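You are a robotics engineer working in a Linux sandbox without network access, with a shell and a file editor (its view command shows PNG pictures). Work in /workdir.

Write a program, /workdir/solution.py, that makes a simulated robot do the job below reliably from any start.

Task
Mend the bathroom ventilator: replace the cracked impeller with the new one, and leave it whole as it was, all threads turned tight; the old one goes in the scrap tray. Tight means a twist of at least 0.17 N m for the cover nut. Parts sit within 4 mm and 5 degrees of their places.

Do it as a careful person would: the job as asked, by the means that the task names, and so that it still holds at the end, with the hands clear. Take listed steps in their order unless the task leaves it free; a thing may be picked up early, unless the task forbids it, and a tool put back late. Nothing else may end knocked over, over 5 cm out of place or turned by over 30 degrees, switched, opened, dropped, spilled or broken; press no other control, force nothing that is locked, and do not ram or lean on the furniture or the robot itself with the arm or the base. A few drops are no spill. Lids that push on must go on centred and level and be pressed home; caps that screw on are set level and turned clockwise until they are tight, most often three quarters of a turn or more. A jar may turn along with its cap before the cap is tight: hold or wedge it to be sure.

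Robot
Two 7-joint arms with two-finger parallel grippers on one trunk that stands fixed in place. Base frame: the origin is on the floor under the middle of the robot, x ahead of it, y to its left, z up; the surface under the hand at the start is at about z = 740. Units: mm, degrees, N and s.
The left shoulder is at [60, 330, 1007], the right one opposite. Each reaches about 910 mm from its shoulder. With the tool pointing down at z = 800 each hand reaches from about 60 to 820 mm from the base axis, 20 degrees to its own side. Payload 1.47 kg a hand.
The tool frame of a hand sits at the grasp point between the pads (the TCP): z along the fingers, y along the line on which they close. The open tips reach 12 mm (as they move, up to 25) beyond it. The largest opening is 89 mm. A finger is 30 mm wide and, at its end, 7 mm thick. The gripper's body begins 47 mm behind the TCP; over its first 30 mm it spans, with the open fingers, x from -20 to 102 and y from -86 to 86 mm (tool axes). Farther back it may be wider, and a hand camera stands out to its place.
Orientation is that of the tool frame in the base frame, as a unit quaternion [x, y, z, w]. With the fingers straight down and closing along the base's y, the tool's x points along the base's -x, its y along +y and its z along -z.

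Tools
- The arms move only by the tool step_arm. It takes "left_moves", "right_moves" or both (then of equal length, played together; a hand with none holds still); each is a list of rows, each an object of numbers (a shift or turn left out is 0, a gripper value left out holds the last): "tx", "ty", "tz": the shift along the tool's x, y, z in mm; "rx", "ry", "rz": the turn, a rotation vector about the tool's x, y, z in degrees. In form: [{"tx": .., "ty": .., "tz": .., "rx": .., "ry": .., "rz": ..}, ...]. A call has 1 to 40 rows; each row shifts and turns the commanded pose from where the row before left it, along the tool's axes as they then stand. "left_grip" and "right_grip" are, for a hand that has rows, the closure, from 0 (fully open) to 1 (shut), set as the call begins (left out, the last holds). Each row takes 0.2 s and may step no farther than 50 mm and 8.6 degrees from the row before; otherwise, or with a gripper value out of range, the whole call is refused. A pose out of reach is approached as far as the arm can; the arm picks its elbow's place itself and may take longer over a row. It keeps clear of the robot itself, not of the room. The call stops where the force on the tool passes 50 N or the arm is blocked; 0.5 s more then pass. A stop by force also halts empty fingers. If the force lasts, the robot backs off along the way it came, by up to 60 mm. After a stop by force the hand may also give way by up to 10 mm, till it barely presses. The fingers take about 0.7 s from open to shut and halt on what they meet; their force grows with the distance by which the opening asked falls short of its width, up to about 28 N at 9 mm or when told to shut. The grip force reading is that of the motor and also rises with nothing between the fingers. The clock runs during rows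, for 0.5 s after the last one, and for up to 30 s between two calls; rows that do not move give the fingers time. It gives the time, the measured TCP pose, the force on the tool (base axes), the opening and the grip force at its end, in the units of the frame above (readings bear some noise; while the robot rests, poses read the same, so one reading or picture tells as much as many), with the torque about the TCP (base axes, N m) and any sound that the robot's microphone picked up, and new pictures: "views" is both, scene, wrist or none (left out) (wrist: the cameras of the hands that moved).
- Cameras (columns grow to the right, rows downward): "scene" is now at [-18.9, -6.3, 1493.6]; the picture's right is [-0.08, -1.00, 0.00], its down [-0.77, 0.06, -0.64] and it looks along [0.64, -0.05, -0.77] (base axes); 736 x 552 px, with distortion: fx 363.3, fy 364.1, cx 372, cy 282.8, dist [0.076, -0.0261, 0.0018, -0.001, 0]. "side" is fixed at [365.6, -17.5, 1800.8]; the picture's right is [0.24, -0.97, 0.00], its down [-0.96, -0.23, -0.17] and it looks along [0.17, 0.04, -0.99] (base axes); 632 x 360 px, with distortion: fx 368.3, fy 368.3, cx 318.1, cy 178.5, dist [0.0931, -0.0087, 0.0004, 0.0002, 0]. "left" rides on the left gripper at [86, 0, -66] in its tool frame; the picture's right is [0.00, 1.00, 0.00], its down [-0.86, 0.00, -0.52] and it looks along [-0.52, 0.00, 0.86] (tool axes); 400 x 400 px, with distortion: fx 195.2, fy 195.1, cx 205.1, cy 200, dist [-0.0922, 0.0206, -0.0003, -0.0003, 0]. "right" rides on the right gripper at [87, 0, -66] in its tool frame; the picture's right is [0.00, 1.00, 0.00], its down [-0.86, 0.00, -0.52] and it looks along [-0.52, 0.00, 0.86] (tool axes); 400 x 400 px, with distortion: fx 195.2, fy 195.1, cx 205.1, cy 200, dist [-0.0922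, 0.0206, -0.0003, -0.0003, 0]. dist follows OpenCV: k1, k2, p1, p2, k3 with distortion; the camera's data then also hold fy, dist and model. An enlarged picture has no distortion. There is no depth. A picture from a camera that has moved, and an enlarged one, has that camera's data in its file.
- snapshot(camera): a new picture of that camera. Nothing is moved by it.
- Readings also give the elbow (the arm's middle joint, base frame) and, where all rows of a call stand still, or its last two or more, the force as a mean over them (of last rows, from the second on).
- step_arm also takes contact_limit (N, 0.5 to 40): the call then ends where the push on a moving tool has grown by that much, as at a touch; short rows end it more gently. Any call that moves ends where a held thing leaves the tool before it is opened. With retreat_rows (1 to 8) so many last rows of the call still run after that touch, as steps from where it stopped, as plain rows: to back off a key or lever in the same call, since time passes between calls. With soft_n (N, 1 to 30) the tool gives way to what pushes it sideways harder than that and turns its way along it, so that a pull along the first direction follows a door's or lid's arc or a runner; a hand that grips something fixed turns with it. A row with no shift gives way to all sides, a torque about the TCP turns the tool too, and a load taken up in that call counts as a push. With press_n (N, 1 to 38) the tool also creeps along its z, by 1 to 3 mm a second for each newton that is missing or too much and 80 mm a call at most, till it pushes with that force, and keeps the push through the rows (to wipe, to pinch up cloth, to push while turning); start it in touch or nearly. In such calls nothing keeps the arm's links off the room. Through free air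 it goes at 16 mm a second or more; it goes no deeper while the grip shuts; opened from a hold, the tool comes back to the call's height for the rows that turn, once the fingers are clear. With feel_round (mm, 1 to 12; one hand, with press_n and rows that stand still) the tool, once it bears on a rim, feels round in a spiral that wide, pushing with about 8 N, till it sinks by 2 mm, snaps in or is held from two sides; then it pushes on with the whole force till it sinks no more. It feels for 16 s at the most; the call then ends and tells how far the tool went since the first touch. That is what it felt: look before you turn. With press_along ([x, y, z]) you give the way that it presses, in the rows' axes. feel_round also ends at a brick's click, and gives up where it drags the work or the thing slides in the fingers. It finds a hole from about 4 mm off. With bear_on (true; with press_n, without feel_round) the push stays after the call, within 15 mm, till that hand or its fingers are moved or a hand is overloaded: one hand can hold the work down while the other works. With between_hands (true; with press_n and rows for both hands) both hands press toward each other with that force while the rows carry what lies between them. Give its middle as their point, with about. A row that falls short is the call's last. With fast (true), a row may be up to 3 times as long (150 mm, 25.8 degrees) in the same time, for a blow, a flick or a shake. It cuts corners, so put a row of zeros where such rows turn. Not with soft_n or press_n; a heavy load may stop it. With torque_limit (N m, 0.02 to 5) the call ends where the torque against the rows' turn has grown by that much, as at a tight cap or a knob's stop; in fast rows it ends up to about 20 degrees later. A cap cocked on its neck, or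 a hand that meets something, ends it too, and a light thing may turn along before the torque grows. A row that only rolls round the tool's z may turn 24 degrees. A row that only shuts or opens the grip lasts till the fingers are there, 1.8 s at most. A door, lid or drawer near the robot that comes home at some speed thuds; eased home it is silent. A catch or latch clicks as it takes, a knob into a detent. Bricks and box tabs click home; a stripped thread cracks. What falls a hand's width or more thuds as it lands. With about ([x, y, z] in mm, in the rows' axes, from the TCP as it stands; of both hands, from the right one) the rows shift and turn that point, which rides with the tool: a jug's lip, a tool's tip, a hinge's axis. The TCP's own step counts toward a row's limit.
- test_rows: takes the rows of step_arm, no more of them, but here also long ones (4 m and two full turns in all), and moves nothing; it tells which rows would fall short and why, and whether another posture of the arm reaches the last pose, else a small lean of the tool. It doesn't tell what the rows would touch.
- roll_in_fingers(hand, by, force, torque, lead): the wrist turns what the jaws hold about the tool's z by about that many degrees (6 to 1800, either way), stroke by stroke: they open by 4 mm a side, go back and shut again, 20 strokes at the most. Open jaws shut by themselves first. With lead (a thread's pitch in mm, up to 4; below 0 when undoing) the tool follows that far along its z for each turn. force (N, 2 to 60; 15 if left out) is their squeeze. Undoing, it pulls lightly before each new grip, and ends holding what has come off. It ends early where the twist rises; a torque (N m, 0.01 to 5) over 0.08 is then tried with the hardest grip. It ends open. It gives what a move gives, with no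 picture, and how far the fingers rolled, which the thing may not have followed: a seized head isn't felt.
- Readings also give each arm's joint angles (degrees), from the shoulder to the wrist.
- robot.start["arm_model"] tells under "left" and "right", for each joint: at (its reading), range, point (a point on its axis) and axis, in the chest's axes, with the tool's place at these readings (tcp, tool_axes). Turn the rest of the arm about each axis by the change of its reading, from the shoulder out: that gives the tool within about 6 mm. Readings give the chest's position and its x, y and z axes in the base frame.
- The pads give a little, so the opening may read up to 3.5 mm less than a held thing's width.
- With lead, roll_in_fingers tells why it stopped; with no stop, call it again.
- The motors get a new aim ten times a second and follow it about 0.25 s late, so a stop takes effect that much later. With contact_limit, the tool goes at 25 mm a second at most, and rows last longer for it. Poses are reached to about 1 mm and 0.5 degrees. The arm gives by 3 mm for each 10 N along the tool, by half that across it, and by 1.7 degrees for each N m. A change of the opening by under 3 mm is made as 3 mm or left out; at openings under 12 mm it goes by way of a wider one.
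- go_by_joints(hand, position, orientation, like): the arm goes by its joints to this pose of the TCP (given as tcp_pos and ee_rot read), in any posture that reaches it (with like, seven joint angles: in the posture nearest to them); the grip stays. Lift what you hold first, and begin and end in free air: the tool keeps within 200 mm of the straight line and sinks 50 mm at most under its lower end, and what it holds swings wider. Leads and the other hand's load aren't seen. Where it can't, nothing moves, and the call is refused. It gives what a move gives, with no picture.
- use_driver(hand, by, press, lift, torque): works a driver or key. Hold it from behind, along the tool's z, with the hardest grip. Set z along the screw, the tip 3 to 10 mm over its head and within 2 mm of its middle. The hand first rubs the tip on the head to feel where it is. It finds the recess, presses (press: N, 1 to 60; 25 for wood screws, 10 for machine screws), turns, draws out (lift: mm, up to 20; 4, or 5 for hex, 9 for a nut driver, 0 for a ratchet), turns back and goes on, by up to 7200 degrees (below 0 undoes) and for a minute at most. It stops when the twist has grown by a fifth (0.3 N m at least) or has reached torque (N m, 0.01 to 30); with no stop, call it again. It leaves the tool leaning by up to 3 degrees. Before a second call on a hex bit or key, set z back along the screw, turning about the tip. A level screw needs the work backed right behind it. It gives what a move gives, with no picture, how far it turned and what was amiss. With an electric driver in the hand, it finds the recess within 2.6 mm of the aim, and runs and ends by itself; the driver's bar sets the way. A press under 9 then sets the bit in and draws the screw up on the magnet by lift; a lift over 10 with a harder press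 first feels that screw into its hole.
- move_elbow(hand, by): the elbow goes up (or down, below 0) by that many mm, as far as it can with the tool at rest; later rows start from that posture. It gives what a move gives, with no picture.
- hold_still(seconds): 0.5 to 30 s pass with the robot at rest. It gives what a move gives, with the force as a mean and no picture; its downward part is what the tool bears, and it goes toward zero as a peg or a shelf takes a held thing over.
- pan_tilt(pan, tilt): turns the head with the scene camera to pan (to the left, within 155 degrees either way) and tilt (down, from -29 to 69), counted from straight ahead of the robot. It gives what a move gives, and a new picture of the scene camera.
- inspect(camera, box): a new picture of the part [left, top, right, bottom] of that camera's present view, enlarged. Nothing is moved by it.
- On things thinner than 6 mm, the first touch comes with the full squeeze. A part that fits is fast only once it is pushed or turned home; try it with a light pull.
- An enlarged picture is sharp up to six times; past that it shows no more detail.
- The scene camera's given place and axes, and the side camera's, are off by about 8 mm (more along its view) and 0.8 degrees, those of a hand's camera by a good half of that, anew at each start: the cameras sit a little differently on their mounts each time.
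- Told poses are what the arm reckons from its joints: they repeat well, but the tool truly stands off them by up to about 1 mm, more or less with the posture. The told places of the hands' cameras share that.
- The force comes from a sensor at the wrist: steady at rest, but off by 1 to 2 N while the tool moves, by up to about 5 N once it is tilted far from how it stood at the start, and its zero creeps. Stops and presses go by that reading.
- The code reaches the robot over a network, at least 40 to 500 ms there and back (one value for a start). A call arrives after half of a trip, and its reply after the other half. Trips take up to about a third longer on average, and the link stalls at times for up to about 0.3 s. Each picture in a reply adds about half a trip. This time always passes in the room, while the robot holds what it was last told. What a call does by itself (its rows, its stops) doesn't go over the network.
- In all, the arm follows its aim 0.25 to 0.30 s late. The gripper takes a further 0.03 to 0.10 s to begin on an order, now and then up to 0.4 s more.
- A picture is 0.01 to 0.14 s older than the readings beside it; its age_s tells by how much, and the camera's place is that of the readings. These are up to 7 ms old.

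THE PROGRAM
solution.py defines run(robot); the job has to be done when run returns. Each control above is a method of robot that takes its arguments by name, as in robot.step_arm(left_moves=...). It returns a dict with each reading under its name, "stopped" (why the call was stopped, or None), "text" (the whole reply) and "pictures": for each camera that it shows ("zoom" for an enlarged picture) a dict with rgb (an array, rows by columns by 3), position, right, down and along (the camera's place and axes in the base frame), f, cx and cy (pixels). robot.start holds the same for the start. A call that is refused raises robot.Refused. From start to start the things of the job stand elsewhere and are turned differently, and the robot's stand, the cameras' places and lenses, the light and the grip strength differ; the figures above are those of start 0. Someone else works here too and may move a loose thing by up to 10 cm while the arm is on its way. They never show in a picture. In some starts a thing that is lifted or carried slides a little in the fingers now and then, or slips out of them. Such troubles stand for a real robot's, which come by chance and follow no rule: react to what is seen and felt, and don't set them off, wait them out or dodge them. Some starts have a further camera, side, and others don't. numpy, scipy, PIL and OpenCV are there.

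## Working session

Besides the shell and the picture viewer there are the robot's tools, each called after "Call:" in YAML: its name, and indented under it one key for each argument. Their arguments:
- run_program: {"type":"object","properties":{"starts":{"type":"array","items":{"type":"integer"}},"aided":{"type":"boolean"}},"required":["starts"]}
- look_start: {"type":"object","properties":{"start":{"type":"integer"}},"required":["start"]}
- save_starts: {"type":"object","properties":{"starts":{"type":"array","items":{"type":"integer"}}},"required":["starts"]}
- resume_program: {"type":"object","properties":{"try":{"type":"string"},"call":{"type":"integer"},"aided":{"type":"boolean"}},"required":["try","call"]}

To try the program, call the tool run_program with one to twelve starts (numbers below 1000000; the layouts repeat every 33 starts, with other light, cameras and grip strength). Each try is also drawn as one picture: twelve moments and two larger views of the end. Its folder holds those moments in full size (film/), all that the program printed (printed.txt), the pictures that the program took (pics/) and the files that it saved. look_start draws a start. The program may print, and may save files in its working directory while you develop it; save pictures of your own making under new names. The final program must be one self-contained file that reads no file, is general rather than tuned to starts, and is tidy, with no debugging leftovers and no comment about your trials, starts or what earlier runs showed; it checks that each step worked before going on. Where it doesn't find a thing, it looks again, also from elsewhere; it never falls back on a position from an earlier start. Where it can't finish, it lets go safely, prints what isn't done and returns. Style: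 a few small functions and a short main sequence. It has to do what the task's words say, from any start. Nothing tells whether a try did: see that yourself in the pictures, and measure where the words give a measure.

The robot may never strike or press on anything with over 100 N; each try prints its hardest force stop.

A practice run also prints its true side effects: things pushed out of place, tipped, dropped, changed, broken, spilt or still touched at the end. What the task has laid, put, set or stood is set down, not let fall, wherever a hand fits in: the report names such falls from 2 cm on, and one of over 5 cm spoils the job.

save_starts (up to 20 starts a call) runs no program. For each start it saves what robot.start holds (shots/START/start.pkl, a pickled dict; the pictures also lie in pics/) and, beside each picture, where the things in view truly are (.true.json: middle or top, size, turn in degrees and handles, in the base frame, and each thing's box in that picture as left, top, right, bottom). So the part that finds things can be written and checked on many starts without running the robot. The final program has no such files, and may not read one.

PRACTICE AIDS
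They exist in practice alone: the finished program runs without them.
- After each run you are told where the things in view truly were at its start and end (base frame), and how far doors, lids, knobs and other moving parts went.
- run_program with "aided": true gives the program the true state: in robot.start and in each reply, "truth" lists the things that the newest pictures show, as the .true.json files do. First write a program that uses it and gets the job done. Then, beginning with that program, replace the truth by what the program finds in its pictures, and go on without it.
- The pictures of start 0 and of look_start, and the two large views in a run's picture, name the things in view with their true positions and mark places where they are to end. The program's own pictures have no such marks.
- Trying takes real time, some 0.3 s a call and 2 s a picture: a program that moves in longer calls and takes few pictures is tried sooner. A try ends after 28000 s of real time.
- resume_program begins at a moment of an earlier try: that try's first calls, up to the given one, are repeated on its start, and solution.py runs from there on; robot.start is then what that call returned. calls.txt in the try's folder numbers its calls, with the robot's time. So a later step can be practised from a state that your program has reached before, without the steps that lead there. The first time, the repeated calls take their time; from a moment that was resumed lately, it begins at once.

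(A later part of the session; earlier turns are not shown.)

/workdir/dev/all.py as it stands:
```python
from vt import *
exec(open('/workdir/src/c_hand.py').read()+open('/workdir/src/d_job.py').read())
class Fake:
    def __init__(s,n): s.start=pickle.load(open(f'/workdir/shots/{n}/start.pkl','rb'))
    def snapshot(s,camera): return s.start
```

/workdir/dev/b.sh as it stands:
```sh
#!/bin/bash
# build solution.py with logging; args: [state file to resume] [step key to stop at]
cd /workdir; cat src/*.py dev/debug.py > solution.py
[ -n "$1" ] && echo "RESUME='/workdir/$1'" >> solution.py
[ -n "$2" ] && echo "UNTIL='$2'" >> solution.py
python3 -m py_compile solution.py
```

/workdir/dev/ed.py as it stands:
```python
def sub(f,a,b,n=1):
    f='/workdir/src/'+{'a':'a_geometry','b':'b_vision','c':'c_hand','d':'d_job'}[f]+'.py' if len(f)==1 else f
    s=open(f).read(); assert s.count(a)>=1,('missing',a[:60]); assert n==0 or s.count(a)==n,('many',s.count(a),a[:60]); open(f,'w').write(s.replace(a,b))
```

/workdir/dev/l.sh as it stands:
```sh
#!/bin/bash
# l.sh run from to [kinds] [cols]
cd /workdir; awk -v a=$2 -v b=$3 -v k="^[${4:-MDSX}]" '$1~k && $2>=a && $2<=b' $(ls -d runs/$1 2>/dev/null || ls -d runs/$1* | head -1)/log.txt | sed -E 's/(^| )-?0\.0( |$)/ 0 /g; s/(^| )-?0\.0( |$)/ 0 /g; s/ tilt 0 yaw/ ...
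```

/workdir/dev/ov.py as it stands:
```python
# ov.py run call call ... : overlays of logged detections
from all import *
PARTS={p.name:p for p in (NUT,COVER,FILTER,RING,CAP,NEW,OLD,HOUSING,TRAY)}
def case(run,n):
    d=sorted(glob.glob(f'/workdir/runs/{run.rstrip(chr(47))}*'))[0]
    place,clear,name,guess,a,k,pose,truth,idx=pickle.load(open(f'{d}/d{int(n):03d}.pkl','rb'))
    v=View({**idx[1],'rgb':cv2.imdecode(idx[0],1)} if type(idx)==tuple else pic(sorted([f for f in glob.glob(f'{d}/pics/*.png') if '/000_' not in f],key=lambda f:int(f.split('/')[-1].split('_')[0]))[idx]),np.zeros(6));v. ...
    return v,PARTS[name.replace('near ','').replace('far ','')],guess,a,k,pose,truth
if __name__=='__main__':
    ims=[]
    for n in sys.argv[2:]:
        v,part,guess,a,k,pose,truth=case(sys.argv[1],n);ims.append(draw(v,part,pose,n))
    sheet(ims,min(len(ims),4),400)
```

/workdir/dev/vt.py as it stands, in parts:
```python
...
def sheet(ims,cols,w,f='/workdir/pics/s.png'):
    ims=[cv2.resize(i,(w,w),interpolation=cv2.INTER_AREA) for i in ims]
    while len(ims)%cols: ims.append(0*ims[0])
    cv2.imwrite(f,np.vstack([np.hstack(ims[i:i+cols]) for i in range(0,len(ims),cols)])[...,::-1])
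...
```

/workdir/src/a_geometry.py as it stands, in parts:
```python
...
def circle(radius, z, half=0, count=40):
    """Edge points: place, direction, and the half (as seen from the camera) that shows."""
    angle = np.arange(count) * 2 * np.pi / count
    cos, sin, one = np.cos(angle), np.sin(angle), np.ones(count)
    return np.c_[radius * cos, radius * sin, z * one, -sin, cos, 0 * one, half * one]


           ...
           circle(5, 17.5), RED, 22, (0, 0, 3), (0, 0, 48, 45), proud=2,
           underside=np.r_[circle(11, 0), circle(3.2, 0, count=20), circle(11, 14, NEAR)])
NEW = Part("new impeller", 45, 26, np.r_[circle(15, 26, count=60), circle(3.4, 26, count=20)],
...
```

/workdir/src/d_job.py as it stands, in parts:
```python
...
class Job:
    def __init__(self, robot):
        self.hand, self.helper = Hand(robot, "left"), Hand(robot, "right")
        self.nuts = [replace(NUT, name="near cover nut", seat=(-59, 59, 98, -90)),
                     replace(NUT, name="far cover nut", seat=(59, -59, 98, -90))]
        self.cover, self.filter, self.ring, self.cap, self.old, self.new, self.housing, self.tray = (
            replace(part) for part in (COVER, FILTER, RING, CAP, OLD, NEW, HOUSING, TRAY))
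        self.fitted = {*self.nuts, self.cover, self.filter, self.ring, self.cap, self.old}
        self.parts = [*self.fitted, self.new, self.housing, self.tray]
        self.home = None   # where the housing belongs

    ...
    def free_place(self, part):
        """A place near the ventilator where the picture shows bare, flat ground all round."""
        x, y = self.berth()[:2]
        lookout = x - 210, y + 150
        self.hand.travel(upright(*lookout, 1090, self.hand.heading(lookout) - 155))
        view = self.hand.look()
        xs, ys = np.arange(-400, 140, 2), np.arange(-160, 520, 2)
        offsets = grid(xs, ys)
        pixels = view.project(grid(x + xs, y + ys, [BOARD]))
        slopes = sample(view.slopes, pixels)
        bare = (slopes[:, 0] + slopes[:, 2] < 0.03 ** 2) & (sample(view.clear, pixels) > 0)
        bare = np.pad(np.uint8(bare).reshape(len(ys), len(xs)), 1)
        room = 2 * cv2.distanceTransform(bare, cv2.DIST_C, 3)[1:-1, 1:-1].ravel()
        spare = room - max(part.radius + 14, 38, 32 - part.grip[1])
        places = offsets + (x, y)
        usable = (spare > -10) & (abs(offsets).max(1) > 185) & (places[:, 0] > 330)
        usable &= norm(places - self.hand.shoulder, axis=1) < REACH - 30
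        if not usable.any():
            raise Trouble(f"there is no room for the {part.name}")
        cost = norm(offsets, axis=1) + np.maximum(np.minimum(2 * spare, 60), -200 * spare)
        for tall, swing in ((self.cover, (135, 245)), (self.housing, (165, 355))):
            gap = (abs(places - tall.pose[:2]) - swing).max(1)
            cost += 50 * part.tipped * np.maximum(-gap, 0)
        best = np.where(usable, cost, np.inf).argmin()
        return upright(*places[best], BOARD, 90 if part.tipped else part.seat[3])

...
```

Call:
resume_program:
  try: "021_start9"
  call: 210
  aided: true

```text
start 9: the program ran to its end; ended at 864 s after 167 calls; force stops 0; side effects: none; picture: runs/023_start9/film.png
truly, at the start (base frame, mm): new impeller middle [471.0, 81.0, 762.0], turned -64.0 degrees; inlet ring middle [645.0, 40.0, 814.0], turned -90.0 degrees; dust filter middle [645.0, 40.0, 829.0], turned -90.0 degrees; louvred cover middle [645.0, 40.0, 836.0], turned -90.0 degrees; cover nut middle [586.0, 99.0, 855.0], turned -90.0 degrees; cover nut middle [704.0, -19.0, 855.0], turned -90.0 degrees; scrap top [555.0, -300.0, 753.0], turned -90.0 degrees; scrap tray middle [555.0, -300.0, 762.0], turned -90.0 degrees; letter box lock of flat 7 middle [412.0, -560.0, 990.0], turned to 0.0 degrees (shut 0.0, open 90.0); letter box door of flat 7 middle [512.0, -546.0, 1007.0], turned to 0.0 degrees (shut 0.0, open 88.0); letter flap of flat 7 middle [512.0, -546.0, 1040.0], turned to -0.0 degrees (shut 0.0, open 80.0); letter box lock of flat 5 middle [412.0, -560.0, 1115.0], turned to 0.0 degrees (shut 0.0, open 90.0); letter box door of flat 5 middle [512.0, -546.0, 1132.0], turned to 0.0 degrees (shut 0.0, open 88.0); letter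 box door of flat 8 middle [242.0, -546.0, 1007.0], turned to 0.0 degrees (shut 0.0, open 88.0); letter flap of flat 8 middle [242.0, -546.0, 1040.0], turned to -0.0 degrees (shut 0.0, open 80.0); letter flap of flat 5 middle [512.0, -546.0, 1165.0], turned to -0.0 degrees (shut 0.0, open 80.0)
truly, at the end (base frame, mm): new impeller middle [688.0, 246.0, 762.0], turned 160.0 degrees; inlet ring middle [356.0, 231.0, 749.0], turned -90.0 degrees; dust filter middle [554.0, 333.0, 759.0], turned -90.0 degrees; louvred cover middle [346.0, 59.0, 767.0], turned -90.0 degrees; spinner cap middle [509.0, 427.0, 757.0], turned 123.0 degrees; cover nut middle [594.0, 244.0, 757.0], turned -7.0 degrees; cover nut middle [493.0, 244.0, 757.0], turned 0.0 degrees; cracked impeller middle [607.0, 60.0, 784.0], turned -89.0 degrees; scrap top [555.0, -300.0, 753.0], turned -90.0 degrees; letter box door of flat 8 middle [242.0, -546.0, 1007.0], turned to 0.0 degrees (shut 0.0, open 88.0); letter flap of flat 8 middle [242.0, -546.0, 1040.0], turned to -0.0 degrees (shut 0.0, open 80.0); letter box lock of flat 7 middle [412.0, -560.0, 990.0], turned to 0.0 degrees (shut 0.0, open 90.0); letter box door of flat 6 middle [242.0, -546.0, 1132.0], turned to 0.0 degrees (shut 0.0, open 88.0); letter box lock of flat 5 middle [412.0, -560.0, 1115.0], turned to 0.0 degrees (shut 0.0, open 90.0); letter flap of flat 6 middle [242.0, -546.0, 1165.0], turned to -0.0 degrees (shut 0.0, open 80.0); letter box door of flat 7 middle [512.0, -546.0, 1007.0], turned to 0.0 degrees (shut 0.0, open 88.0)
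truly, parts that move: letter box lock of flat 7 turns from 0 (shut) to 90 (open) degrees: 0 at the start, 0 to 0 on the way, 0 at the end; letter box door of flat 7 turns from 0 (shut) to 88 (open) degrees: 0 at the start, 0 to 0 on the way, 0 at the end; letter flap of flat 7 turns from 0 (shut) to 80 (open) degrees: -0 at the start, -0 to -0 on the way, -0 at the end; letter box lock of flat 5 turns from 0 (shut) to 90 (open) degrees: 0 at the start, 0 to 0 on the way, 0 at the end; letter box door of flat 5 turns from 0 (shut) to 88 (open) degrees: 0 at the start, 0 to 0 on the way, 0 at the end; letter box door of flat 8 turns from 0 (shut) to 88 (open) degrees: 0 at the start, 0 to 0 on the way, 0 at the end; letter flap of flat 8 turns from 0 (shut) to 80 (open) degrees: -0 at the start, -0 to -0 on the way, -0 at the end; letter flap of flat 5 turns from 0 (shut) to 80 (open) degrees: -0 at the start, -0 to -0 on the way, -0 at the end
```

```bash
cd /workdir; grep -c -E "leant|blocked|out of reach" runs/023*/log.txt; Q='s/xx//' dev/l.sh 023 228 244 M 190 | sed -E 's/\|T [^|]*//'; dev/l.sh 023 244 999 DSX 210 | sed -E 's/\|d [^|]*\|free [^|]*//' | awk '{k=$2 $3 $4 ($5~/nut/?$5:""); s=($5~/nut/?$6:$5); if(!(k in b)){o[++n]=k;b[k]=-1} if(s+0>b[k]){b[k]=s+0;l[k]=$0}} END{for(i=1;i<=n;i++)print l[o[i]]}'; cd dev; python3 - <<'E'
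from ov import *
ims=[]
F=sorted(glob.glob('/workdir/runs/023_start9/pics/*_scene.png'))
for f in F[-2:]: ims.append(cv2.imread(f)[130:430,30:330,::-1])
for f in sorted(glob.glob('/workdir/runs/023_start9/d*.pkl')):
    n=int(f[-7:-4]);v,part,guess,a,k,pose,truth=case('023',n)
    if len(a)==2 and a[0]==18: ims.append(np.uint8(v.rgb));print(n)
sheet(ims,6,260)
E
```

```text
0
228l stand_up @ 493.8 421.8 771.0 90.6 54.9 -0.7 |e 0.6 0.3 0 0.5 |F -0.3 0 0.3 |w 40.3 |q 1 26 12  
229l lower @ 493.3 421.5 757.3 89.8 55.0 0.4 |e 0.1 0 0.3 -0.4 |F -1.2 0.6 2.3 |w 40.3 |q 2 28 11  
230l stand_up @ 493.6 420.7 757.5 89.9 55.0 -0.1 |e 0.4 -0.8 0.5 -0.2 |F 0.6 -0.8 1.9 |w 24.8 |q 2 28 11  
232l stand_up @ 492.4 421.6 769.8 90.1 -24.9 -0.1 |e -0.7 0.1 -1.2 -0.1 |F -0.1 0.2 -0.1 |w 24.8 |q -51 22 28  
233l lower @ 493.3 422.1 762.8 90.2 -24.8 -0.1 |e 0.1 0.6 5.8 0.1 |F 0.1 0.3 0.6 |w 24.8 |q -50 23 28 r6 force  w 
234l stand_up @ 493.3 422.1 762.7 90.2 -24.8 -0.1 |e 0 0 -0.1 0 |F 0 0 0.4 |w 38.9 |q -50 23 28  
236l stand_up @ 493.3 422.0 771.2 90.3 54.8 -0.1 |e 0.1 0.4 0.2 0.1 |F -0.5 0 0.3 |w 38.9 |q 4 26 8  
237l lower @ 492.8 420.6 761.6 90.4 54.7 0 |e -0.4 -0.9 0.1 0.2 |F -0.6 0.1 0.2 |w 38.9 |q 3 27 10  
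238l stand_up @ 493.8 421.9 761.7 89.6 55.3 0.2 |e 0.6 0.4 0.2 -0.5 |F 0 -0.2 0.3 |w 24.8 |q 3 27 10  
240l stand_up @ 493.4 421.5 771.0 90.3 -24.9 0.1 |e 0.2 0 0 0.1 |F -0.1 0.4 -0.1 |w 24.8 |q -46 21 23  
241l lower @ 492.6 421.7 762.4 90.6 -25.3 0.3 |e -0.5 0.2 5.4 0.4 |F 0 0.1 0.1 |w 24.8 |q -47 23 25 r6 force  w 
242l stand_up @ 492.7 421.8 762.6 90.6 -25.3 0.3 |e 0.1 0.1 0.2 0 |F 0 0 0.5 |w 38.9 |q -47 23 25  
244l stand_up @ 492.7 421.3 819.3 90.2 0.1 -0.4 |e -0.5 -0.2 0.3 0 |F 0 0.2 0.4 |w 38.9 |q -35 6 23  
S 244 take_off ['far cover nut'] real 74
D 248 far cover nut 0.88 492.1 420.9 749.0 90.2 0 0 |true 493 421 757 tilt 180 yaw 179.0 err -0.9 -0.1 0
D 250 far cover nut 0.44 492.7 415.9 744.8 90.2 -8.3 3.2 |true 493 421 757 tilt 180 yaw 179.0 err 0.2 -4.0 -4.3
D 250 far cover nut* 0.45 496.7 427.7 740.0 6.7 0 0 |true 493 421 757 tilt 180 yaw 179.0 err 3.7 6.7 -4.5
D 250 far cover nut** 0.68 493.5 422.3 750.6 90.2 0.4 -0.8 |true 493 421 757 tilt 180 yaw 179.0 err 0.4 1.2 1.6
D 252 far cover nut** 0.69 493.3 422.5 750.6 90.2 0 0 |true 493 421 757 tilt 180 yaw 179.0 err 0.3 1.5 1.6
D 263 far cover nut** 0.80 498.9 423.0 784.0 90.2 -0.1 0.1 |true 499 422 791 tilt 180 yaw 179.0 err -0.1 1.0 1.0
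D 286 far cover nut 0.93 504.8 429.1 744.5 89.7 9.0 -14.8 |true 500 425 757 yaw -180.0 err 2.8 2.9 -4.9
D 288 far cover nut 0.70 500.5 425.7 749.5 89.7 0.5 -1.0 |true 500 425 757 yaw -180.0 err 0.4 0.6 0.5
D 288 far cover nut* 0.39 505.2 421.4 737.5 182.9 -2.5 0.1 |true 500 425 757 yaw -180.0 err 4.6 -3.7 -7.0
D 288 far cover nut** 0.30 500.2 425.2 749.0 89.7 0 0 |true 500 425 757 yaw -180.0 err 0.2 0.2 0
D 290 far cover nut 0.68 500.0 425.6 749.5 89.7 0 0 |true 500 425 757 yaw -180.0 err 0 0.6 0.5
D 297 far cover nut 0.68 493.7 245.3 784.5 -89.9 -0.1 0.1 |true 494 244 792 yaw 0 err -0.3 1.3 0.5
S 301 topple ['spinner cap'] real 240
D 303 spinner cap 0.87 612.7 424.8 749.0 44.9 0 0 |true 613 425 757 yaw -90.0 err -0.3 -0.2 0.7
D 314 spinner cap* 0.08 640.9 428.3 783.4 79.7 -0.2 0 |true 629 415 791 yaw -46.0 err 11.9 13.3 3.4
S 327 take_off ['spinner cap'] real 301
D 331 spinner cap 0.81 635.8 416.2 749.0 89.8 0 0 |true 636 417 760 tilt 90 yaw 0 err -0.2 -0.8 -2.3
D 333 spinner cap 0.50 636.5 414.7 751.1 89.8 5.5 -2.2 |true 636 417 760 tilt 90 yaw 0 err 0.1 -3.2 -0.2
D 333 spinner cap* 0.82 636.1 415.6 747.6 -89.8 1.0 0.2 |true 636 417 760 tilt 90 yaw 0 err 0.1 -1.2 -1.4
D 333 spinner cap** 0.43 636.2 415.1 747.8 89.8 5.3 -0.4 |true 636 417 760 tilt 90 yaw 0 err 0.1 -2.7 -3.5
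D 335 spinner cap* 0.85 635.1 419.1 747.6 -89.4 0 0 |true 636 417 760 tilt 90 yaw 0 err -0.9 2.1 -1.4
D 346 spinner cap* 0.91 630.1 416.3 786.5 90.1 0.3 -0.3 |true 630 416 797 tilt 90 yaw -180.0 err 0.1 0.3 0.5
D 361 spinner cap 0.89 627.6 418.7 749.0 90.1 0 0 |true 628 418 757 yaw 169.0 err -0.4 0.7 0.7
D 363 spinner cap 0.92 628.2 417.0 746.7 90.1 0.9 0 |true 628 418 757 yaw 169.0 err 0.2 -1.2 -1.6
D 363 spinner cap* 0.58 631.1 412.7 731.0 5.1 0 0 |true 628 418 757 yaw 169.0 err 3.1 -5.3 -15.0
D 363 spinner cap** 0.69 628.2 418.4 745.9 90.1 0.1 -0.2 |true 628 418 757 yaw 169.0 err 0.2 0.3 -2.4
D 365 spinner cap 0.93 628.1 417.2 746.7 90.1 0 0 |true 628 418 757 yaw 169.0 err 0.1 -0.8 -1.6
D 372 spinner cap 0.71 508.1 424.8 783.5 45.2 0 -0.1 |true 510 426 794 yaw 124.0 err -1.9 -1.2 -1.7
250
288
333
363
```

View /workdir/pics/s.png

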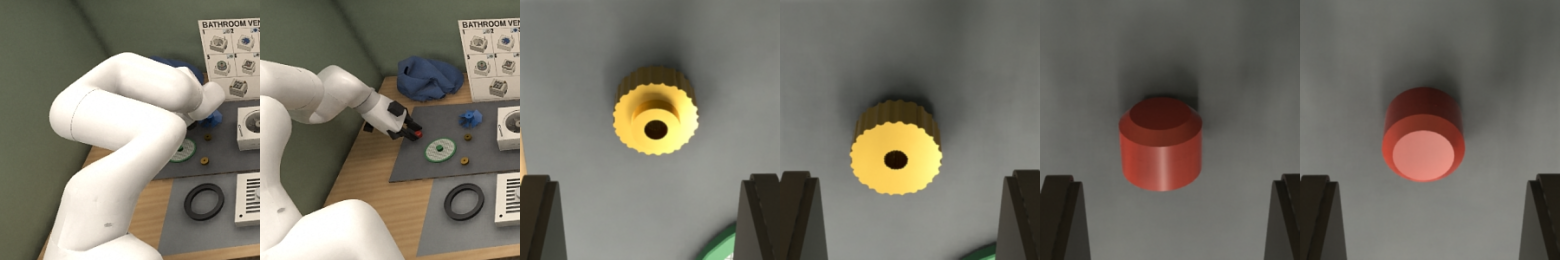

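```bash
cd /workdir/dev; python3 ov.py 023 335 346
```

```text
(no output)
```

View /workdir/pics/s.png

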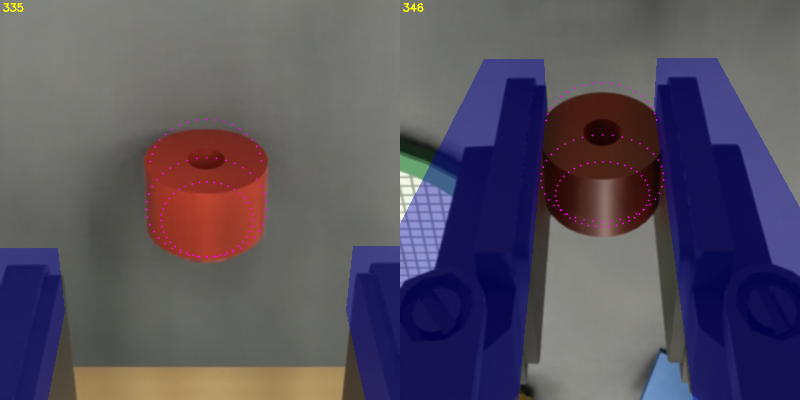

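```bash
cd /workdir/dev; python3 - <<'E'
from ed import *
sub('a','circle(3.2, 0, count=20), circle(11, 14','circle(3.2, 0), circle(11, 14')
sub('d','''        usable &= norm(places''','''        usable &= offsets[:, 1] < (370 if part.tipped else 450)
        usable &= norm(places''')
sub('d','''        self.parts = [*self.fitted, self.new, self.housing, self.tray]
''','')
E
cat > r.sh <<'E'
#!/bin/bash
# r.sh prefix : short report of each run
cd /workdir; for d in runs/$1*; do echo "== $d  $(tail -1 $d/log.txt)"; grep -E "leant|blocked|out of reach|thud|crack" $d/log.txt | grep -v "^[DS]" | sed -E 's/\|e .*\|q//' | cut -c1-220 | head -5; grep -E "^[XC]" $d/log.txt; grep feel_into $d/log.txt | awk '{if($2!=p+1)printf " | "; printf "."; p=$2}'; echo; done
E
chmod +x r.sh; ./b.sh
```

```text
(no output)
```

Call:
run_program:
  starts: [16,1,17,7]
  aided: true

```text
start 16: the program ran to its end; ended at 852 s after 475 calls; force stops 0; side effects: none; picture: runs/024_start16/film.png
truly, at the start (base frame, mm): new impeller middle [551.0, 139.0, 762.0], turned 6.0 degrees; inlet ring middle [695.0, 140.0, 814.0], turned -90.0 degrees; dust filter middle [695.0, 140.0, 829.0], turned -90.0 degrees; louvred cover middle [695.0, 140.0, 836.0], turned -90.0 degrees; cover nut middle [636.0, 199.0, 855.0], turned -90.0 degrees; cover nut middle [754.0, 81.0, 855.0], turned -90.0 degrees; scrap top [605.0, -200.0, 753.0], turned -90.0 degrees; letter box door of flat 6 middle [292.0, -446.0, 1132.0], turned to 0.0 degrees (shut 0.0, open 88.0); letter flap of flat 8 middle [292.0, -446.0, 1040.0], turned to -0.0 degrees (shut 0.0, open 80.0); letter box door of flat 8 middle [292.0, -446.0, 1007.0], turned to 0.0 degrees (shut 0.0, open 88.0);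 letter flap of flat 6 middle [292.0, -446.0, 1165.0], turned to -0.0 degrees (shut 0.0, open 80.0); letter box lock of flat 5 middle [462.0, -460.0, 1115.0], turned to 0.0 degrees (shut 0.0, open 90.0); letter box lock of flat 7 middle [462.0, -460.0, 990.0], turned to 0.0 degrees (shut 0.0, open 90.0); letter box door of flat 5 middle [562.0, -446.0, 1132.0], turned to 0.0 degrees (shut 0.0, open 88.0); letter flap of flat 7 middle [562.0, -446.0, 1040.0], turned to -0.0 degrees (shut 0.0, open 80.0); letter box door of flat 7 middle [562.0, -446.0, 1007.0], turned to 0.0 degrees (shut 0.0, open 88.0)
truly, at the end (base frame, mm): new impeller middle [695.0, 139.0, 784.0], turned -132.0 degrees; inlet ring middle [697.0, 137.0, 815.0], turned -90.0 degrees; dust filter middle [696.0, 137.0, 830.0], turned -89.0 degrees; louvred cover middle [694.0, 138.0, 836.0], turned -90.0 degrees; cover nut middle [636.0, 197.0, 855.0], turned 40.0 degrees; cover nut middle [753.0, 78.0, 855.0], turned -22.0 degrees; cracked impeller middle [608.0, -202.0, 766.0], turned -180.0 degrees; scrap top [605.0, -200.0, 753.0], turned -90.0 degrees; letter box door of flat 8 middle [292.0, -446.0, 1007.0], turned to 0.0 degrees (shut 0.0, open 88.0); letter flap of flat 8 middle [292.0, -446.0, 1040.0], turned to -0.0 degrees (shut 0.0, open 80.0); letter box door of flat 6 middle [292.0, -446.0, 1132.0], turned to 0.0 degrees (shut 0.0, open 88.0); letter flap of flat 6 middle [292.0, -446.0, 1165.0], turned to -0.0 degrees (shut 0.0, open 80.0); letter box lock of flat 7 middle [462.0, -460.0, 990.0], turned to 0.0 degrees (shut 0.0, open 90.0); letter box lock of flat 8 middle [192.0, -460.0, 990.0], turned to 0.0 degrees (shut 0.0, open 90.0); letter box lock of flat 5 middle [462.0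, -460.0, 1115.0], turned to 0.0 degrees (shut 0.0, open 90.0); letter box lock of flat 6 middle [192.0, -460.0, 1115.0], turned to 0.0 degrees (shut 0.0, open 90.0)
truly, parts that move: letter box door of flat 6 turns from 0 (shut) to 88 (open) degrees: 0 at the start, 0 to 0 on the way, 0 at the end; letter flap of flat 8 turns from 0 (shut) to 80 (open) degrees: -0 at the start, -0 to -0 on the way, -0 at the end; letter box door of flat 8 turns from 0 (shut) to 88 (open) degrees: 0 at the start, 0 to 0 on the way, 0 at the end; letter flap of flat 6 turns from 0 (shut) to 80 (open) degrees: -0 at the start, -0 to -0 on the way, -0 at the end; letter box lock of flat 5 turns from 0 (shut) to 90 (open) degrees: 0 at the start, 0 to 0 on the way, 0 at the end; letter box lock of flat 7 turns from 0 (shut) to 90 (open) degrees: 0 at the start, 0 to 0 on the way, 0 at the end; letter box door of flat 5 turns from 0 (shut) to 88 (open) degrees: 0 at the start, 0 to 0 on the way, 0 at the end; letter flap of flat 7 turns from 0 (shut) to 80 (open) degrees: -0 at the start, -0 to -0 on the way, -0 at the end
put on dust filter: the fingers missed the dust filter
put on dust filter: the dust filter does not sit right

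start 1: the program ran to its end; ended at 861 s after 459 calls; force stops 0; side effects: none; picture: runs/024_start1/film.png
truly, at the start (base frame, mm): new impeller middle [590.0, 235.0, 762.0], turned 170.0 degrees; inlet ring middle [645.0, 90.0, 814.0], turned -90.0 degrees; dust filter middle [645.0, 90.0, 829.0], turned -90.0 degrees; louvred cover middle [645.0, 90.0, 836.0], turned -90.0 degrees; cover nut middle [586.0, 149.0, 855.0], turned -90.0 degrees; cover nut middle [704.0, 31.0, 855.0], turned -90.0 degrees; scrap top [555.0, -250.0, 753.0], turned -90.0 degrees; letter flap of flat 7 middle [512.0, -496.0, 1040.0], turned to -0.0 degrees (shut 0.0, open 80.0); letter box door of flat 5 middle [512.0, -496.0, 1132.0], turned to 0.0 degrees (shut 0.0, open 88.0); letter box door of flat 7 middle [512.0, -496.0, 1007.0], turned to 0.0 degrees (shut 0.0, open 88.0); letter box lock of flat 5 middle [412.0, -510.0, 1115.0], turned to 0.0 degrees (shut 0.0, open 90.0); letter flap of flat 5 middle [512.0, -496.0, 1165.0], turned to -0.0 degrees (shut 0.0, open 80.0); scrap tray middle [555.0, -250.0, 762.0], turned -90.0 degrees; letter box lock of flat 7 middle [412.0, -510.0, 990.0], turned to 0.0 degrees (shut 0.0, open 90.0); letter flap of flat 8 middle [242.0, -496.0, 1040.0], turned to -0.0 degrees (shut 0.0, open 80.0); letter box door of flat 6 middle [242.0, -496.0, 1132.0], turned to 0.0 degrees (shut 0.0, open 88.0)
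truly, at the end (base frame, mm): new impeller middle [645.0, 88.0, 784.0], turned 124.0 degrees; inlet ring middle [645.0, 89.0, 814.0], turned -89.0 degrees; dust filter middle [646.0, 89.0, 829.0], turned -90.0 degrees; louvred cover middle [646.0, 89.0, 836.0], turned -90.0 degrees; cover nut middle [586.0, 148.0, 855.0], turned -33.0 degrees; cover nut middle [704.0, 30.0, 855.0], turned -26.0 degrees; cracked impeller middle [557.0, -252.0, 766.0], turned 175.0 degrees; scrap top [555.0, -250.0, 753.0], turned -90.0 degrees; letter box door of flat 8 middle [242.0, -496.0, 1007.0], turned to 0.0 degrees (shut 0.0, open 88.0); letter flap of flat 8 middle [242.0, -496.0, 1040.0], turned to -0.0 degrees (shut 0.0, open 80.0); letter box lock of flat 7 middle [412.0, -510.0, 990.0], turned to 0.0 degrees (shut 0.0, open 90.0); letter box door of flat 6 middle [242.0, -496.0, 1132.0], turned to 0.0 degrees (shut 0.0, open 88.0); letter box lock of flat 5 middle [412.0, -510.0, 1115.0], turned to 0.0 degrees (shut 0.0, open 90.0); letter flap of flat 6 middle [242.0, -496.0, 1165.0], turned to -0.0 degrees (shut 0.0, open 80.0); letter box door of flat 7 middle [512.0, -496.0, 1007.0], turned to 0.0 degrees (shut 0.0, open 88.0); letter flap of flat 7 middle [512.0, -496.0, 1040.0], turned to -0.0 degrees (shut 0.0, open 80.0)
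truly, parts that move: letter flap of flat 7 turns from 0 (shut) to 80 (open) degrees: -0 at the start, -0 to -0 on the way, -0 at the end; letter box door of flat 5 turns from 0 (shut) to 88 (open) degrees: 0 at the start, 0 to 0 on the way, 0 at the end; letter box door of flat 7 turns from 0 (shut) to 88 (open) degrees: 0 at the start, 0 to 0 on the way, 0 at the end; letter box lock of flat 5 turns from 0 (shut) to 90 (open) degrees: 0 at the start, 0 to 0 on the way, 0 at the end; letter flap of flat 5 turns from 0 (shut) to 80 (open) degrees: -0 at the start, -0 to -0 on the way, -0 at the end; letter box lock of flat 7 turns from 0 (shut) to 90 (open) degrees: 0 at the start, 0 to 0 on the way, 0 at the end; letter flap of flat 8 turns from 0 (shut) to 80 (open) degrees: -0 at the start, -0 to -0 on the way, -0 at the end; letter box door of flat 6 turns from 0 (shut) to 88 (open) degrees: 0 at the start, 0 to 0 on the way, 0 at the end
put on near cover nut: the near cover nut did not go into its seat

start 17: the program ran to its end; ended at 909 s after 407 calls; force stops 0; side effects: none; picture: runs/024_start17/film.png
truly, at the start (base frame, mm): new impeller middle [443.0, 88.0, 761.0], turned 48.0 degrees; inlet ring middle [645.0, 140.0, 814.0], turned -90.0 degrees; dust filter middle [645.0, 140.0, 829.0], turned -90.0 degrees; louvred cover middle [645.0, 140.0, 836.0], turned -90.0 degrees; cover nut middle [586.0, 199.0, 855.0], turned -90.0 degrees; cover nut middle [704.0, 81.0, 855.0], turned -90.0 degrees; scrap top [555.0, -200.0, 753.0], turned -90.0 degrees; letter flap of flat 7 middle [512.0, -446.0, 1040.0], turned to -0.0 degrees (shut 0.0, open 80.0); letter box door of flat 7 middle [512.0, -446.0, 1007.0], turned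 to 0.0 degrees (shut 0.0, open 88.0); letter box door of flat 5 middle [512.0, -446.0, 1132.0], turned to 0.0 degrees (shut 0.0, open 88.0); letter box lock of flat 5 middle [412.0, -460.0, 1115.0], turned to 0.0 degrees (shut 0.0, open 90.0); letter box lock of flat 7 middle [412.0, -460.0, 990.0], turned to 0.0 degrees (shut 0.0, open 90.0); letter flap of flat 5 middle [512.0, -446.0, 1165.0], turned to -0.0 degrees (shut 0.0, open 80.0); scrap tray middle [555.0, -200.0, 762.0], turned -90.0 degrees; letter flap of flat 8 middle [242.0, -446.0, 1040.0], turned to -0.0 degrees (shut 0.0, open 80.0); letter box door of flat 8 middle [242.0, -446.0, 1007.0], turned to 0.0 degrees (shut 0.0, open 88.0)
truly, at the end (base frame, mm): new impeller middle [642.0, 139.0, 784.0], turned 33.0 degrees; inlet ring middle [644.0, 140.0, 814.0], turned -90.0 degrees; dust filter middle [644.0, 141.0, 829.0], turned -90.0 degrees; louvred cover middle [644.0, 141.0, 836.0], turned -91.0 degrees; cover nut middle [585.0, 200.0, 855.0], turned -26.0 degrees; cover nut middle [702.0, 81.0, 855.0], turned -31.0 degrees; cracked impeller middle [557.0, -202.0, 766.0], turned 178.0 degrees; scrap top [555.0, -200.0, 753.0], turned -90.0 degrees; letter box door of flat 8 middle [242.0, -446.0, 1007.0], turned to 0.0 degrees (shut 0.0, open 88.0); letter flap of flat 8 middle [242.0, -446.0, 1040.0], turned to -0.0 degrees (shut 0.0, open 80.0); letter box lock of flat 7 middle [412.0, -460.0, 990.0], turned to 0.0 degrees (shut 0.0, open 90.0); letter box door of flat 6 middle [242.0, -446.0, 1132.0], turned to 0.0 degrees (shut 0.0, open 88.0); letter box lock of flat 5 middle [412.0, -460.0, 1115.0], turned to 0.0 degrees (shut 0.0, open 90.0); letter flap of flat 6 middle [242.0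, -446.0, 1165.0], turned to -0.0 degrees (shut 0.0, open 80.0); letter box door of flat 7 middle [512.0, -446.0, 1007.0], turned to 0.0 degrees (shut 0.0, open 88.0); letter flap of flat 7 middle [512.0, -446.0, 1040.0], turned to -0.0 degrees (shut 0.0, open 80.0)
truly, parts that move: letter flap of flat 7 turns from 0 (shut) to 80 (open) degrees: -0 at the start, -0 to -0 on the way, -0 at the end; letter box door of flat 7 turns from 0 (shut) to 88 (open) degrees: 0 at the start, 0 to 0 on the way, 0 at the end; letter box door of flat 5 turns from 0 (shut) to 88 (open) degrees: 0 at the start, 0 to 0 on the way, 0 at the end; letter box lock of flat 5 turns from 0 (shut) to 90 (open) degrees: 0 at the start, 0 to 0 on the way, 0 at the end; letter box lock of flat 7 turns from 0 (shut) to 90 (open) degrees: 0 at the start, 0 to 0 on the way, 0 at the end; letter flap of flat 5 turns from 0 (shut) to 80 (open) degrees: -0 at the start, -0 to -0 on the way, -0 at the end; letter flap of flat 8 turns from 0 (shut) to 80 (open) degrees: -0 at the start, -0 to -0 on the way, -0 at the end; letter box door of flat 8 turns from 0 (shut) to 88 (open) degrees: 0 at the start, 0 to 0 on the way, 0 at the end
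put on new impeller: row 4 steps farther than a row can; nothing moved

start 7: the program ran to its end; ended at 869 s after 443 calls; force stops 0; side effects: none; picture: runs/024_start7/film.png
truly, at the start (base frame, mm): new impeller middle [502.0, 12.0, 762.0], turned 167.0 degrees; inlet ring middle [695.0, 140.0, 814.0], turned -90.0 degrees; dust filter middle [695.0, 140.0, 829.0], turned -90.0 degrees; louvred cover middle [695.0, 140.0, 836.0], turned -90.0 degrees; cover nut middle [636.0, 199.0, 855.0], turned -90.0 degrees; cover nut middle [754.0, 81.0, 855.0], turned -90.0 degrees; scrap top [605.0, -200.0, 753.0], turned -90.0 degrees; letter box lock of flat 7 middle [462.0, -460.0, 990.0], turned to 0.0 degrees (shut 0.0, open 90.0); letter box lock of flat 5 middle [462.0, -460.0, 1115.0], turned to 0.0 degrees (shut 0.0, open 90.0); letter flap of flat 7 middle [562.0, -446.0, 1040.0], turned to -0.0 degrees (shut 0.0, open 80.0); letter flap of flat 8 middle [292.0, -446.0, 1040.0], turned to -0.0 degrees (shut 0.0, open 80.0); letter box door of flat 7 middle [562.0, -446.0, 1007.0], turned to 0.0 degrees (shut 0.0, open 88.0); letter box door of flat 8 middle [292.0, -446.0, 1007.0], turned to 0.0 degrees (shut 0.0, open 88.0); letter box door of flat 5 middle [562.0, -446.0, 1132.0], turned to 0.0 degrees (shut 0.0, open 88.0); letter box door of flat 6 middle [292.0, -446.0, 1132.0], turned to 0.0 degrees (shut 0.0, open 88.0); letter flap of flat 5 middle [562.0, -446.0, 1165.0], turned to -0.0 degrees (shut 0.0, open 80.0)
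truly, at the end (base frame, mm): new impeller middle [697.0, 139.0, 784.0], turned 166.0 degrees; inlet ring middle [696.0, 139.0, 814.0], turned -88.0 degrees; dust filter middle [697.0, 140.0, 829.0], turned -90.0 degrees; louvred cover middle [697.0, 138.0, 836.0], turned -90.0 degrees; cover nut middle [636.0, 198.0, 855.0], turned 31.0 degrees; cover nut middle [754.0, 80.0, 855.0], turned -25.0 degrees; cracked impeller middle [610.0, -202.0, 766.0], turned 173.0 degrees; scrap top [605.0, -200.0, 753.0], turned -90.0 degrees; letter box door of flat 8 middle [292.0, -446.0, 1007.0], turned to 0.0 degrees (shut 0.0, open 88.0); letter flap of flat 8 middle [292.0, -446.0, 1040.0], turned to -0.0 degrees (shut 0.0, open 80.0); letter box door of flat 6 middle [292.0, -446.0, 1132.0], turned to 0.0 degrees (shut 0.0, open 88.0); letter flap of flat 6 middle [292.0, -446.0, 1165.0], turned to -0.0 degrees (shut 0.0, open 80.0); letter box lock of flat 8 middle [192.0, -460.0, 990.0], turned to 0.0 degrees (shut 0.0, open 90.0); letter box lock of flat 5 middle [462.0, -460.0, 1115.0], turned to 0.0 degrees (shut 0.0, open 90.0); letter box lock of flat 6 middle [192.0, -460.0, 1115.0], turned to 0.0 degrees (shut 0.0, open 90.0); letter box door of flat 7 middle [562.0, -446.0, 1007.0], turned to 0.0 degrees (shut 0.0, open 88.0)
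truly, parts that move: letter box lock of flat 7 turns from 0 (shut) to 90 (open) degrees: 0 at the start, 0 to 0 on the way, 0 at the end; letter box lock of flat 5 turns from 0 (shut) to 90 (open) degrees: 0 at the start, 0 to 0 on the way, 0 at the end; letter flap of flat 7 turns from 0 (shut) to 80 (open) degrees: -0 at the start, -0 to -0 on the way, -0 at the end; letter flap of flat 8 turns from 0 (shut) to 80 (open) degrees: -0 at the start, -0 to -0 on the way, -0 at the end; letter box door of flat 7 turns from 0 (shut) to 88 (open) degrees: 0 at the start, 0 to 0 on the way, 0 at the end; letter box door of flat 8 turns from 0 (shut) to 88 (open) degrees: 0 at the start, 0 to 0 on the way, 0 at the end; letter box door of flat 5 turns from 0 (shut) to 88 (open) degrees: 0 at the start, 0 to 0 on the way, 0 at the end; letter box door of flat 6 turns from 0 (shut) to 88 (open) degrees: 0 at the start, 0 to 0 on the way, 0 at the end
```

```bash
cd /workdir; dev/r.sh 024; n=$(grep "^X" runs/024_start1/log.txt | head -1 | cut -d' ' -f2); dev/l.sh 024_start1 $((n-22)) $((n+10)) MDSX 170 | sed -E 's/\|T [^|]*//'
```

```text
== runs/024_start1  END real 1077
C 0.31 3.17 2.82 -0.86 0.11 -0.21 645.15 90.48 809.00 -89.86 0.00 0.00
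X 349 the near cover nut did not go into its seat
 | . | . | . | . | . | ................. | . | .
== runs/024_start16  END real 1073
C -2.24 -3.14 -3.16 -0.30 0.37 -0.41 695.16 140.99 809.00 -89.84 0.00 0.00
X 294 the fingers missed the dust filter
X 316 the dust filter does not sit right
 | .. | . | . | . | . | . | ..... | ...
== runs/024_start17  END real 1088
C 1.53 -0.81 8.29 0.14 -0.17 0.29 645.11 139.91 809.00 -89.87 0.00 0.00
 | . | . | . | . | . | .. | ...
== runs/024_start7  END real 1098
C -4.15 -2.17 -8.34 0.71 0.26 -0.39 694.33 139.12 809.00 -89.98 0.00 0.00
 | . | .. | . | . | . | . | .
327l lift @ 609.3 284.5 884.9 -90.3 0 0.3 |e 0.3 -0.6 0.9 0 |F -0.3 -0.5 -1.1 |w 24.4 
328l travel @ 626.6 154.5 898.0 -90.1 -0.1 -0.2 |e -0.2 0.6 -1.0 -0.1 |F 0.1 -0.2 -1.0 |w 24.4 
D 329 cover 0.94 627.2 98.8 809.0 -90.0 0 0 |d 0.4 -0.2 0 -0.1 0 0 |free 0 0 0.1 0 0 0.1 |true 627 98 836 yaw -90.0 err 0.2 0.8 0
330l travel @ 567.4 158.1 891.3 -89.7 -0.1 0.2 |e -0.3 0 -0.7 0.3 |F -0.1 -0.2 -0.8 |w 24.4 
D 331 near cover nut 0.73 566.9 159.2 891.3 -89.7 -0.1 0.2 |d -0.5 1.1 0 0 0 0 |free -0.2 0.7 -0.2 0 -1.8 -0.9 |true 567 158 900 yaw -9.0 err -0.1 1.2 -0.7
332l check_hold @ 568.2 158.3 892.0 -90.2 -0.1 0.1 |e 0.5 0.2 0 -0.1 |F -0.2 -0.5 -0.8 |w 24.4 
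333l feel_into @ 567.0 158.8 863.6 -90.1 -0.2 -0.4 |e -0.8 0.7 20.6 -0.1 |F -0.8 0 -1.1 |w 24.4 r15 force   
334l feel_into @ 569.6 158.1 864.5 -90.2 0.4 0.2 |e 1.2 -1.0 21.5 -0.1 |F -0.3 -0.2 -0.3 |w 24.4 r8 force  w 
335l feel_into @ 566.1 157.6 864.6 -89.7 -0.1 0.2 |e -0.4 -0.4 21.6 0.3 |F -0.4 -0.6 0 |w 24.4 r9 force  w 
336l feel_into @ 569.1 156.6 864.5 -90.1 0 -0.3 |e 0.1 -0.2 21.5 -0.1 |F -0.6 -0.4 0 |w 24.4 r9 force  w 
337l feel_into @ 567.5 160.8 864.3 -90.2 0 0 |e 0 0.1 21.3 -0.1 |F -0.5 -0.4 -0.2 |w 24.4 r10 force   
338l feel_into @ 566.8 156.0 864.3 -90.2 0 0 |e 0.1 0.3 21.3 -0.1 |F -0.7 -0.5 0 |w 24.4 r10 force   
339l feel_into @ 570.1 158.6 864.3 -90.2 0 0 |e 0.2 -0.4 21.3 -0.1 |F -0.4 -0.3 0.2 |w 24.4 r9 force  w 
340l feel_into @ 565.2 160.3 864.3 -89.6 0 -0.2 |e -0.4 0.6 21.3 0.4 |F -0.2 -0.2 -0.2 |w 24.4 r9 force  w 
341l feel_into @ 568.4 154.2 864.0 -90.1 0 0.3 |e -0.2 -0.5 21.0 -0.1 |F -0.2 -0.3 0 |w 24.4 r10 force   
342l feel_into @ 568.6 162.7 864.3 -90.1 0 -0.2 |e -0.2 0.9 21.3 -0.1 |F -0.2 -0.3 -0.1 |w 24.4 r11 force   
343l feel_into @ 565.0 155.0 864.0 -90.1 0 -0.2 |e -0.2 -1.4 21.0 -0.1 |F -0.6 -0.4 0 |w 24.4 r10 force   
344l feel_into @ 570.9 157.9 864.0 -90.2 0 0.5 |e 0.3 1.0 21.0 -0.1 |F -0.4 -0.5 0.1 |w 24.4 r10 force   
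345l feel_into @ 566.1 161.8 864.3 -89.6 0 -0.2 |e -0.1 -0.2 21.3 0.4 |F -0.5 -0.5 -0.1 |w 24.4 r10 force   
346l feel_into @ 567.3 153.1 864.0 -90.1 0 -0.2 |e 0.3 -0.5 21.0 -0.1 |F 0 -0.3 -0.3 |w 24.4 r11 force   
347l feel_into @ 570.2 161.6 863.9 -90.0 0 -0.2 |e -0.3 0.7 20.9 0 |F -0.2 -0.4 -0.1 |w 24.4 r11 force   
348l feel_into @ 563.7 158.2 863.7 -90.1 0 -0.2 |e -0.6 -0.6 20.7 -0.1 |F -0.7 -0.3 0.2 |w 24.4 r10 force   
349l feel_into @ 567.7 158.8 892.2 -90.0 0 0.5 |e 0 0.7 0.2 0 |F -0.3 -0.4 -0.9 |w 24.4 
X 349 the near cover nut did not go into its seat
350l travel @ 627.9 153.3 898.4 -90.1 0.2 0 |e 0.6 -0.5 -0.6 -0.1 |F 0 -0.5 -0.6 |w 24.4 
D 351 cover 0.95 626.9 98.9 809.0 -90.0 0 0 |d -0.3 0.1 0 0 0 0 |free 0 0.1 -0.2 0 0 0.1 |true 627 99 836 yaw -90.0 err -0.1 -0.1 0
352l travel @ 566.1 158.8 891.5 -90.2 -0.3 -0.3 |e -1.3 0.6 -0.5 -0.1 |F -0.6 -0.5 -1.1 |w 24.4 
D 353 near cover nut 0.71 567.0 158.1 893.8 -90.2 -1.4 -0.2 |d 0.9 -0.7 2.3 0 -1.0 0.2 |free 0 0 0 0 0 0 |true 567 157 901 tilt 1 yaw -12.0 err 0.1 1.0 0.8
354l check_hold @ 568.2 158.2 892.8 -90.2 -0.1 -0.1 |e 0.7 0 0.8 -0.1 |F -0.3 -0.5 -0.7 |w 24.4 
355l feel_into @ 567.4 157.8 854.0 -89.6 0.3 -0.1 |e -0.1 -0.4 11.0 0.4 |F -0.3 0.7 0 |w 24.0 r19 force   
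356l release @ 567.6 156.7 854.0 -89.6 0.3 -0.1 |e 0.2 -1.1 0 0 |F -0.1 -0.3 -0.4 |w 40.0 
357l release @ 567.6 157.0 904.6 -89.6 0.3 0.2 |e 0.2 -0.8 0.6 0 |F -0.4 -0.3 -0.4 |w 40.0 
D 358 near cover nut 0.66 566.8 158.0 853.0 -90.0 0 0 |d -0.7 -0.2 0 0 0 0 |free -0.1 -0.9 2.1 0 -1.7 -0.3 |true 567 158 861 yaw -14.0 err -0.2 0 0
S 358 put_on ['far cover nut'] real 787
359l travel @ 546.6 285.5 798.2 -90.2 -0.2 0 |e 0 0.6 -0.8 -0.1 |F -0.2 -0.4 -0.4 |w 40.0 
```

```bash
cd /workdir; dev/l.sh 024_start16 276 334 MDSX 200 | sed -E 's/\|T [^|]*//' | grep -v -E "travel|lift|lower|release" | awk '!($1=="D" && $2==p){print} {p=$2}'
```

```text
278l grasp @ 404.2 326.8 740.5 -90.6 -0.2 0 |e -0.1 -0.1 0.5 -0.2 |F 0 0.7 0.8 |w 17.3 
D 282 housing 0.94 649.7 158.1 749.0 0.3 0 0 |d -0.1 0.1 0 0 0 0 |free 0.1 -0.2 -0.4 0 0.1 -0.1 |true 650 151 807 yaw -90.0 err -0.3 7.1 -28.0
D 284 inlet ring 0.83 649.7 159.0 849.2 -89.7 -0.4 0 |d -0.4 0.4 -1.8 0 -0.1 -0.2 |free 0 0 0 0 0 0 |true 649 157 858 tilt 1 yaw -89.0 err 0.7 1.9 0.2
285l check_hold @ 649.0 158.4 848.9 -89.6 0.2 -0.1 |e -0.7 0.3 -1.1 0.1 |F 0.1 0.5 -0.1 |w 17.3 
286l feel_into @ 651.1 157.3 805.5 -89.7 0.6 0.3 |e 1.4 -0.8 4.5 0 |F -0.3 0.6 4.1 |w 17.3 
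D 289 inlet ring 0.89 651.5 157.1 806.0 -89.7 1.4 1.1 |d 1.8 -1.1 1.0 0 1.4 1.1 |free 0 0 0 0 0 0 |true 651 156 815 tilt 2 yaw -90.0 err 0.3 1.3 0
S 289 put_on ['dust filter'] real 656
D 291 dust filter 0.84 620.4 440.4 749.0 -89.8 0 0 |d -0.8 6.6 0 0 0 0 |free 0 0.3 -0.5 0 -0.2 -0.1 |true 621 446 759 yaw -90.0 err -0.6 -5.6 0
294l grasp @ 621.2 440.2 749.8 -89.7 -0.2 -0.1 |e 0.8 -0.2 0.8 0.2 |F 0.2 0.4 0.4 |w 0 
X 294 the fingers missed the dust filter
D 298 dust filter 0.00 600.0 420.0 819.0 -89.8 0 0 |d 0 0 0 0 0 0 |free  |true 620 506 759 yaw -90.0 err -20.0 -86.0 70.0
D 300 dust filter 0.22 616.2 509.1 739.1 -89.8 3.7 -6.0 |d -4.1 -1.2 8.1 0 3.7 -6.0 |free -0.1 0.6 0.2 0 -1.9 -0.1 |true 620 506 759 yaw -90.0 err -2.8 3.7 -10.0
D 302 dust filter 0.87 619.1 507.6 748.3 -89.8 0 0 |d 0.3 0 0 0 0 0 |free 0 -0.1 0.4 0 0 0 |true 620 506 759 yaw -90.0 err -0.9 1.6 -0.7
305l grasp @ 619.4 507.3 748.9 -90.1 0 0.3 |e 0.3 -0.3 0.6 -0.2 |F 0.2 0.4 0.8 |w 19.8 
D 309 housing 0.97 649.9 157.7 749.0 0.3 0 0 |d 0.2 -0.4 0 0 0 0 |free -0.1 -0.1 0 0 -0.2 -0.2 |true 650 151 807 yaw -90.0 err -0.1 6.7 -28.0
D 311 dust filter 0.72 649.1 157.9 864.2 -89.8 0 0.3 |d -0.6 0 0 0 0 0 |free 0 0 -0.4 0 0.4 0.2 |true 649 156 875 yaw -90.0 err 0.1 1.9 -0.8
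312l check_hold @ 650.1 157.5 864.5 -89.8 0.1 -0.2 |e 0.2 -0.2 0.5 -0.1 |F 0.3 0.4 0.4 |w 19.8 
313l feel_into @ 650.6 157.5 820.1 -89.4 -0.1 0.4 |e 0.7 -0.2 5.1 0.4 |F -0.2 0.3 1.2 |w 19.8 r21 force   
D 316 dust filter 0.85 653.4 157.3 820.4 -89.7 1.1 1.3 |d 3.5 -0.5 1.4 0 1.1 1.3 |free 0 0 0 0 0 0 |true 653 156 830 tilt 2 yaw -89.0 err 0.2 1.5 0.4
X 316 the dust filter does not sit right
D 318 dust filter 0.87 653.4 157.0 820.4 -89.7 1.1 1.3 |d 0 -0.2 0 0 0 0 |free 0 0 -0.1 0 -0.1 -0.1 |true 653 156 830 tilt 2 yaw -89.0 err 0.2 1.2 0.4
321l grasp @ 653.6 157.7 821.3 -89.4 1.5 1.3 |e 0.2 0.6 0.9 0.4 |F 0.2 0.4 0.2 |w 19.8 
D 325 housing 0.96 649.9 158.1 749.0 0.3 0 0 |d 0 0.4 0 0.1 0 0 |free -0.2 -0.1 0.1 -0.1 -0.4 -0.2 |true 650 151 807 yaw -90.0 err -0.1 7.1 -28.0
D 327 dust filter 0.70 649.5 158.9 862.7 -89.4 0 0.3 |d -0.6 0.7 -1.9 0 0 0.2 |free 0 0 0 0 0 0 |true 650 157 873 yaw -89.0 err -0.5 1.9 -0.3
328l check_hold @ 649.8 158.5 863.5 -89.8 0 -0.2 |e -0.2 0.4 -0.5 -0.2 |F 0.2 0.6 0.2 |w 19.8 
329l feel_into @ 651.3 157.9 820.1 -89.8 0.2 0.7 |e 1.4 -0.3 5.1 -0.2 |F 0.1 0.7 0.9 |w 19.8 r21 force   
D 332 dust filter 0.87 651.4 156.8 820.6 -89.7 0.9 1.2 |d 1.4 -1.3 1.6 0 0.9 1.2 |free 0 0 0 0 0 0 |true 651 156 830 tilt 2 yaw -89.0 err 0.2 1.0 0.6
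S 332 put_on ['cover'] real 709
D 334 cover 0.93 396.9 157.7 740.0 -90.1 0 0 |d -0.4 -0.4 0 0 0 0 |free 0 -0.2 -0.2 0 0.3 -0.1 |true 397 157 767 yaw -90.0 err -0.1 0.7 0
```

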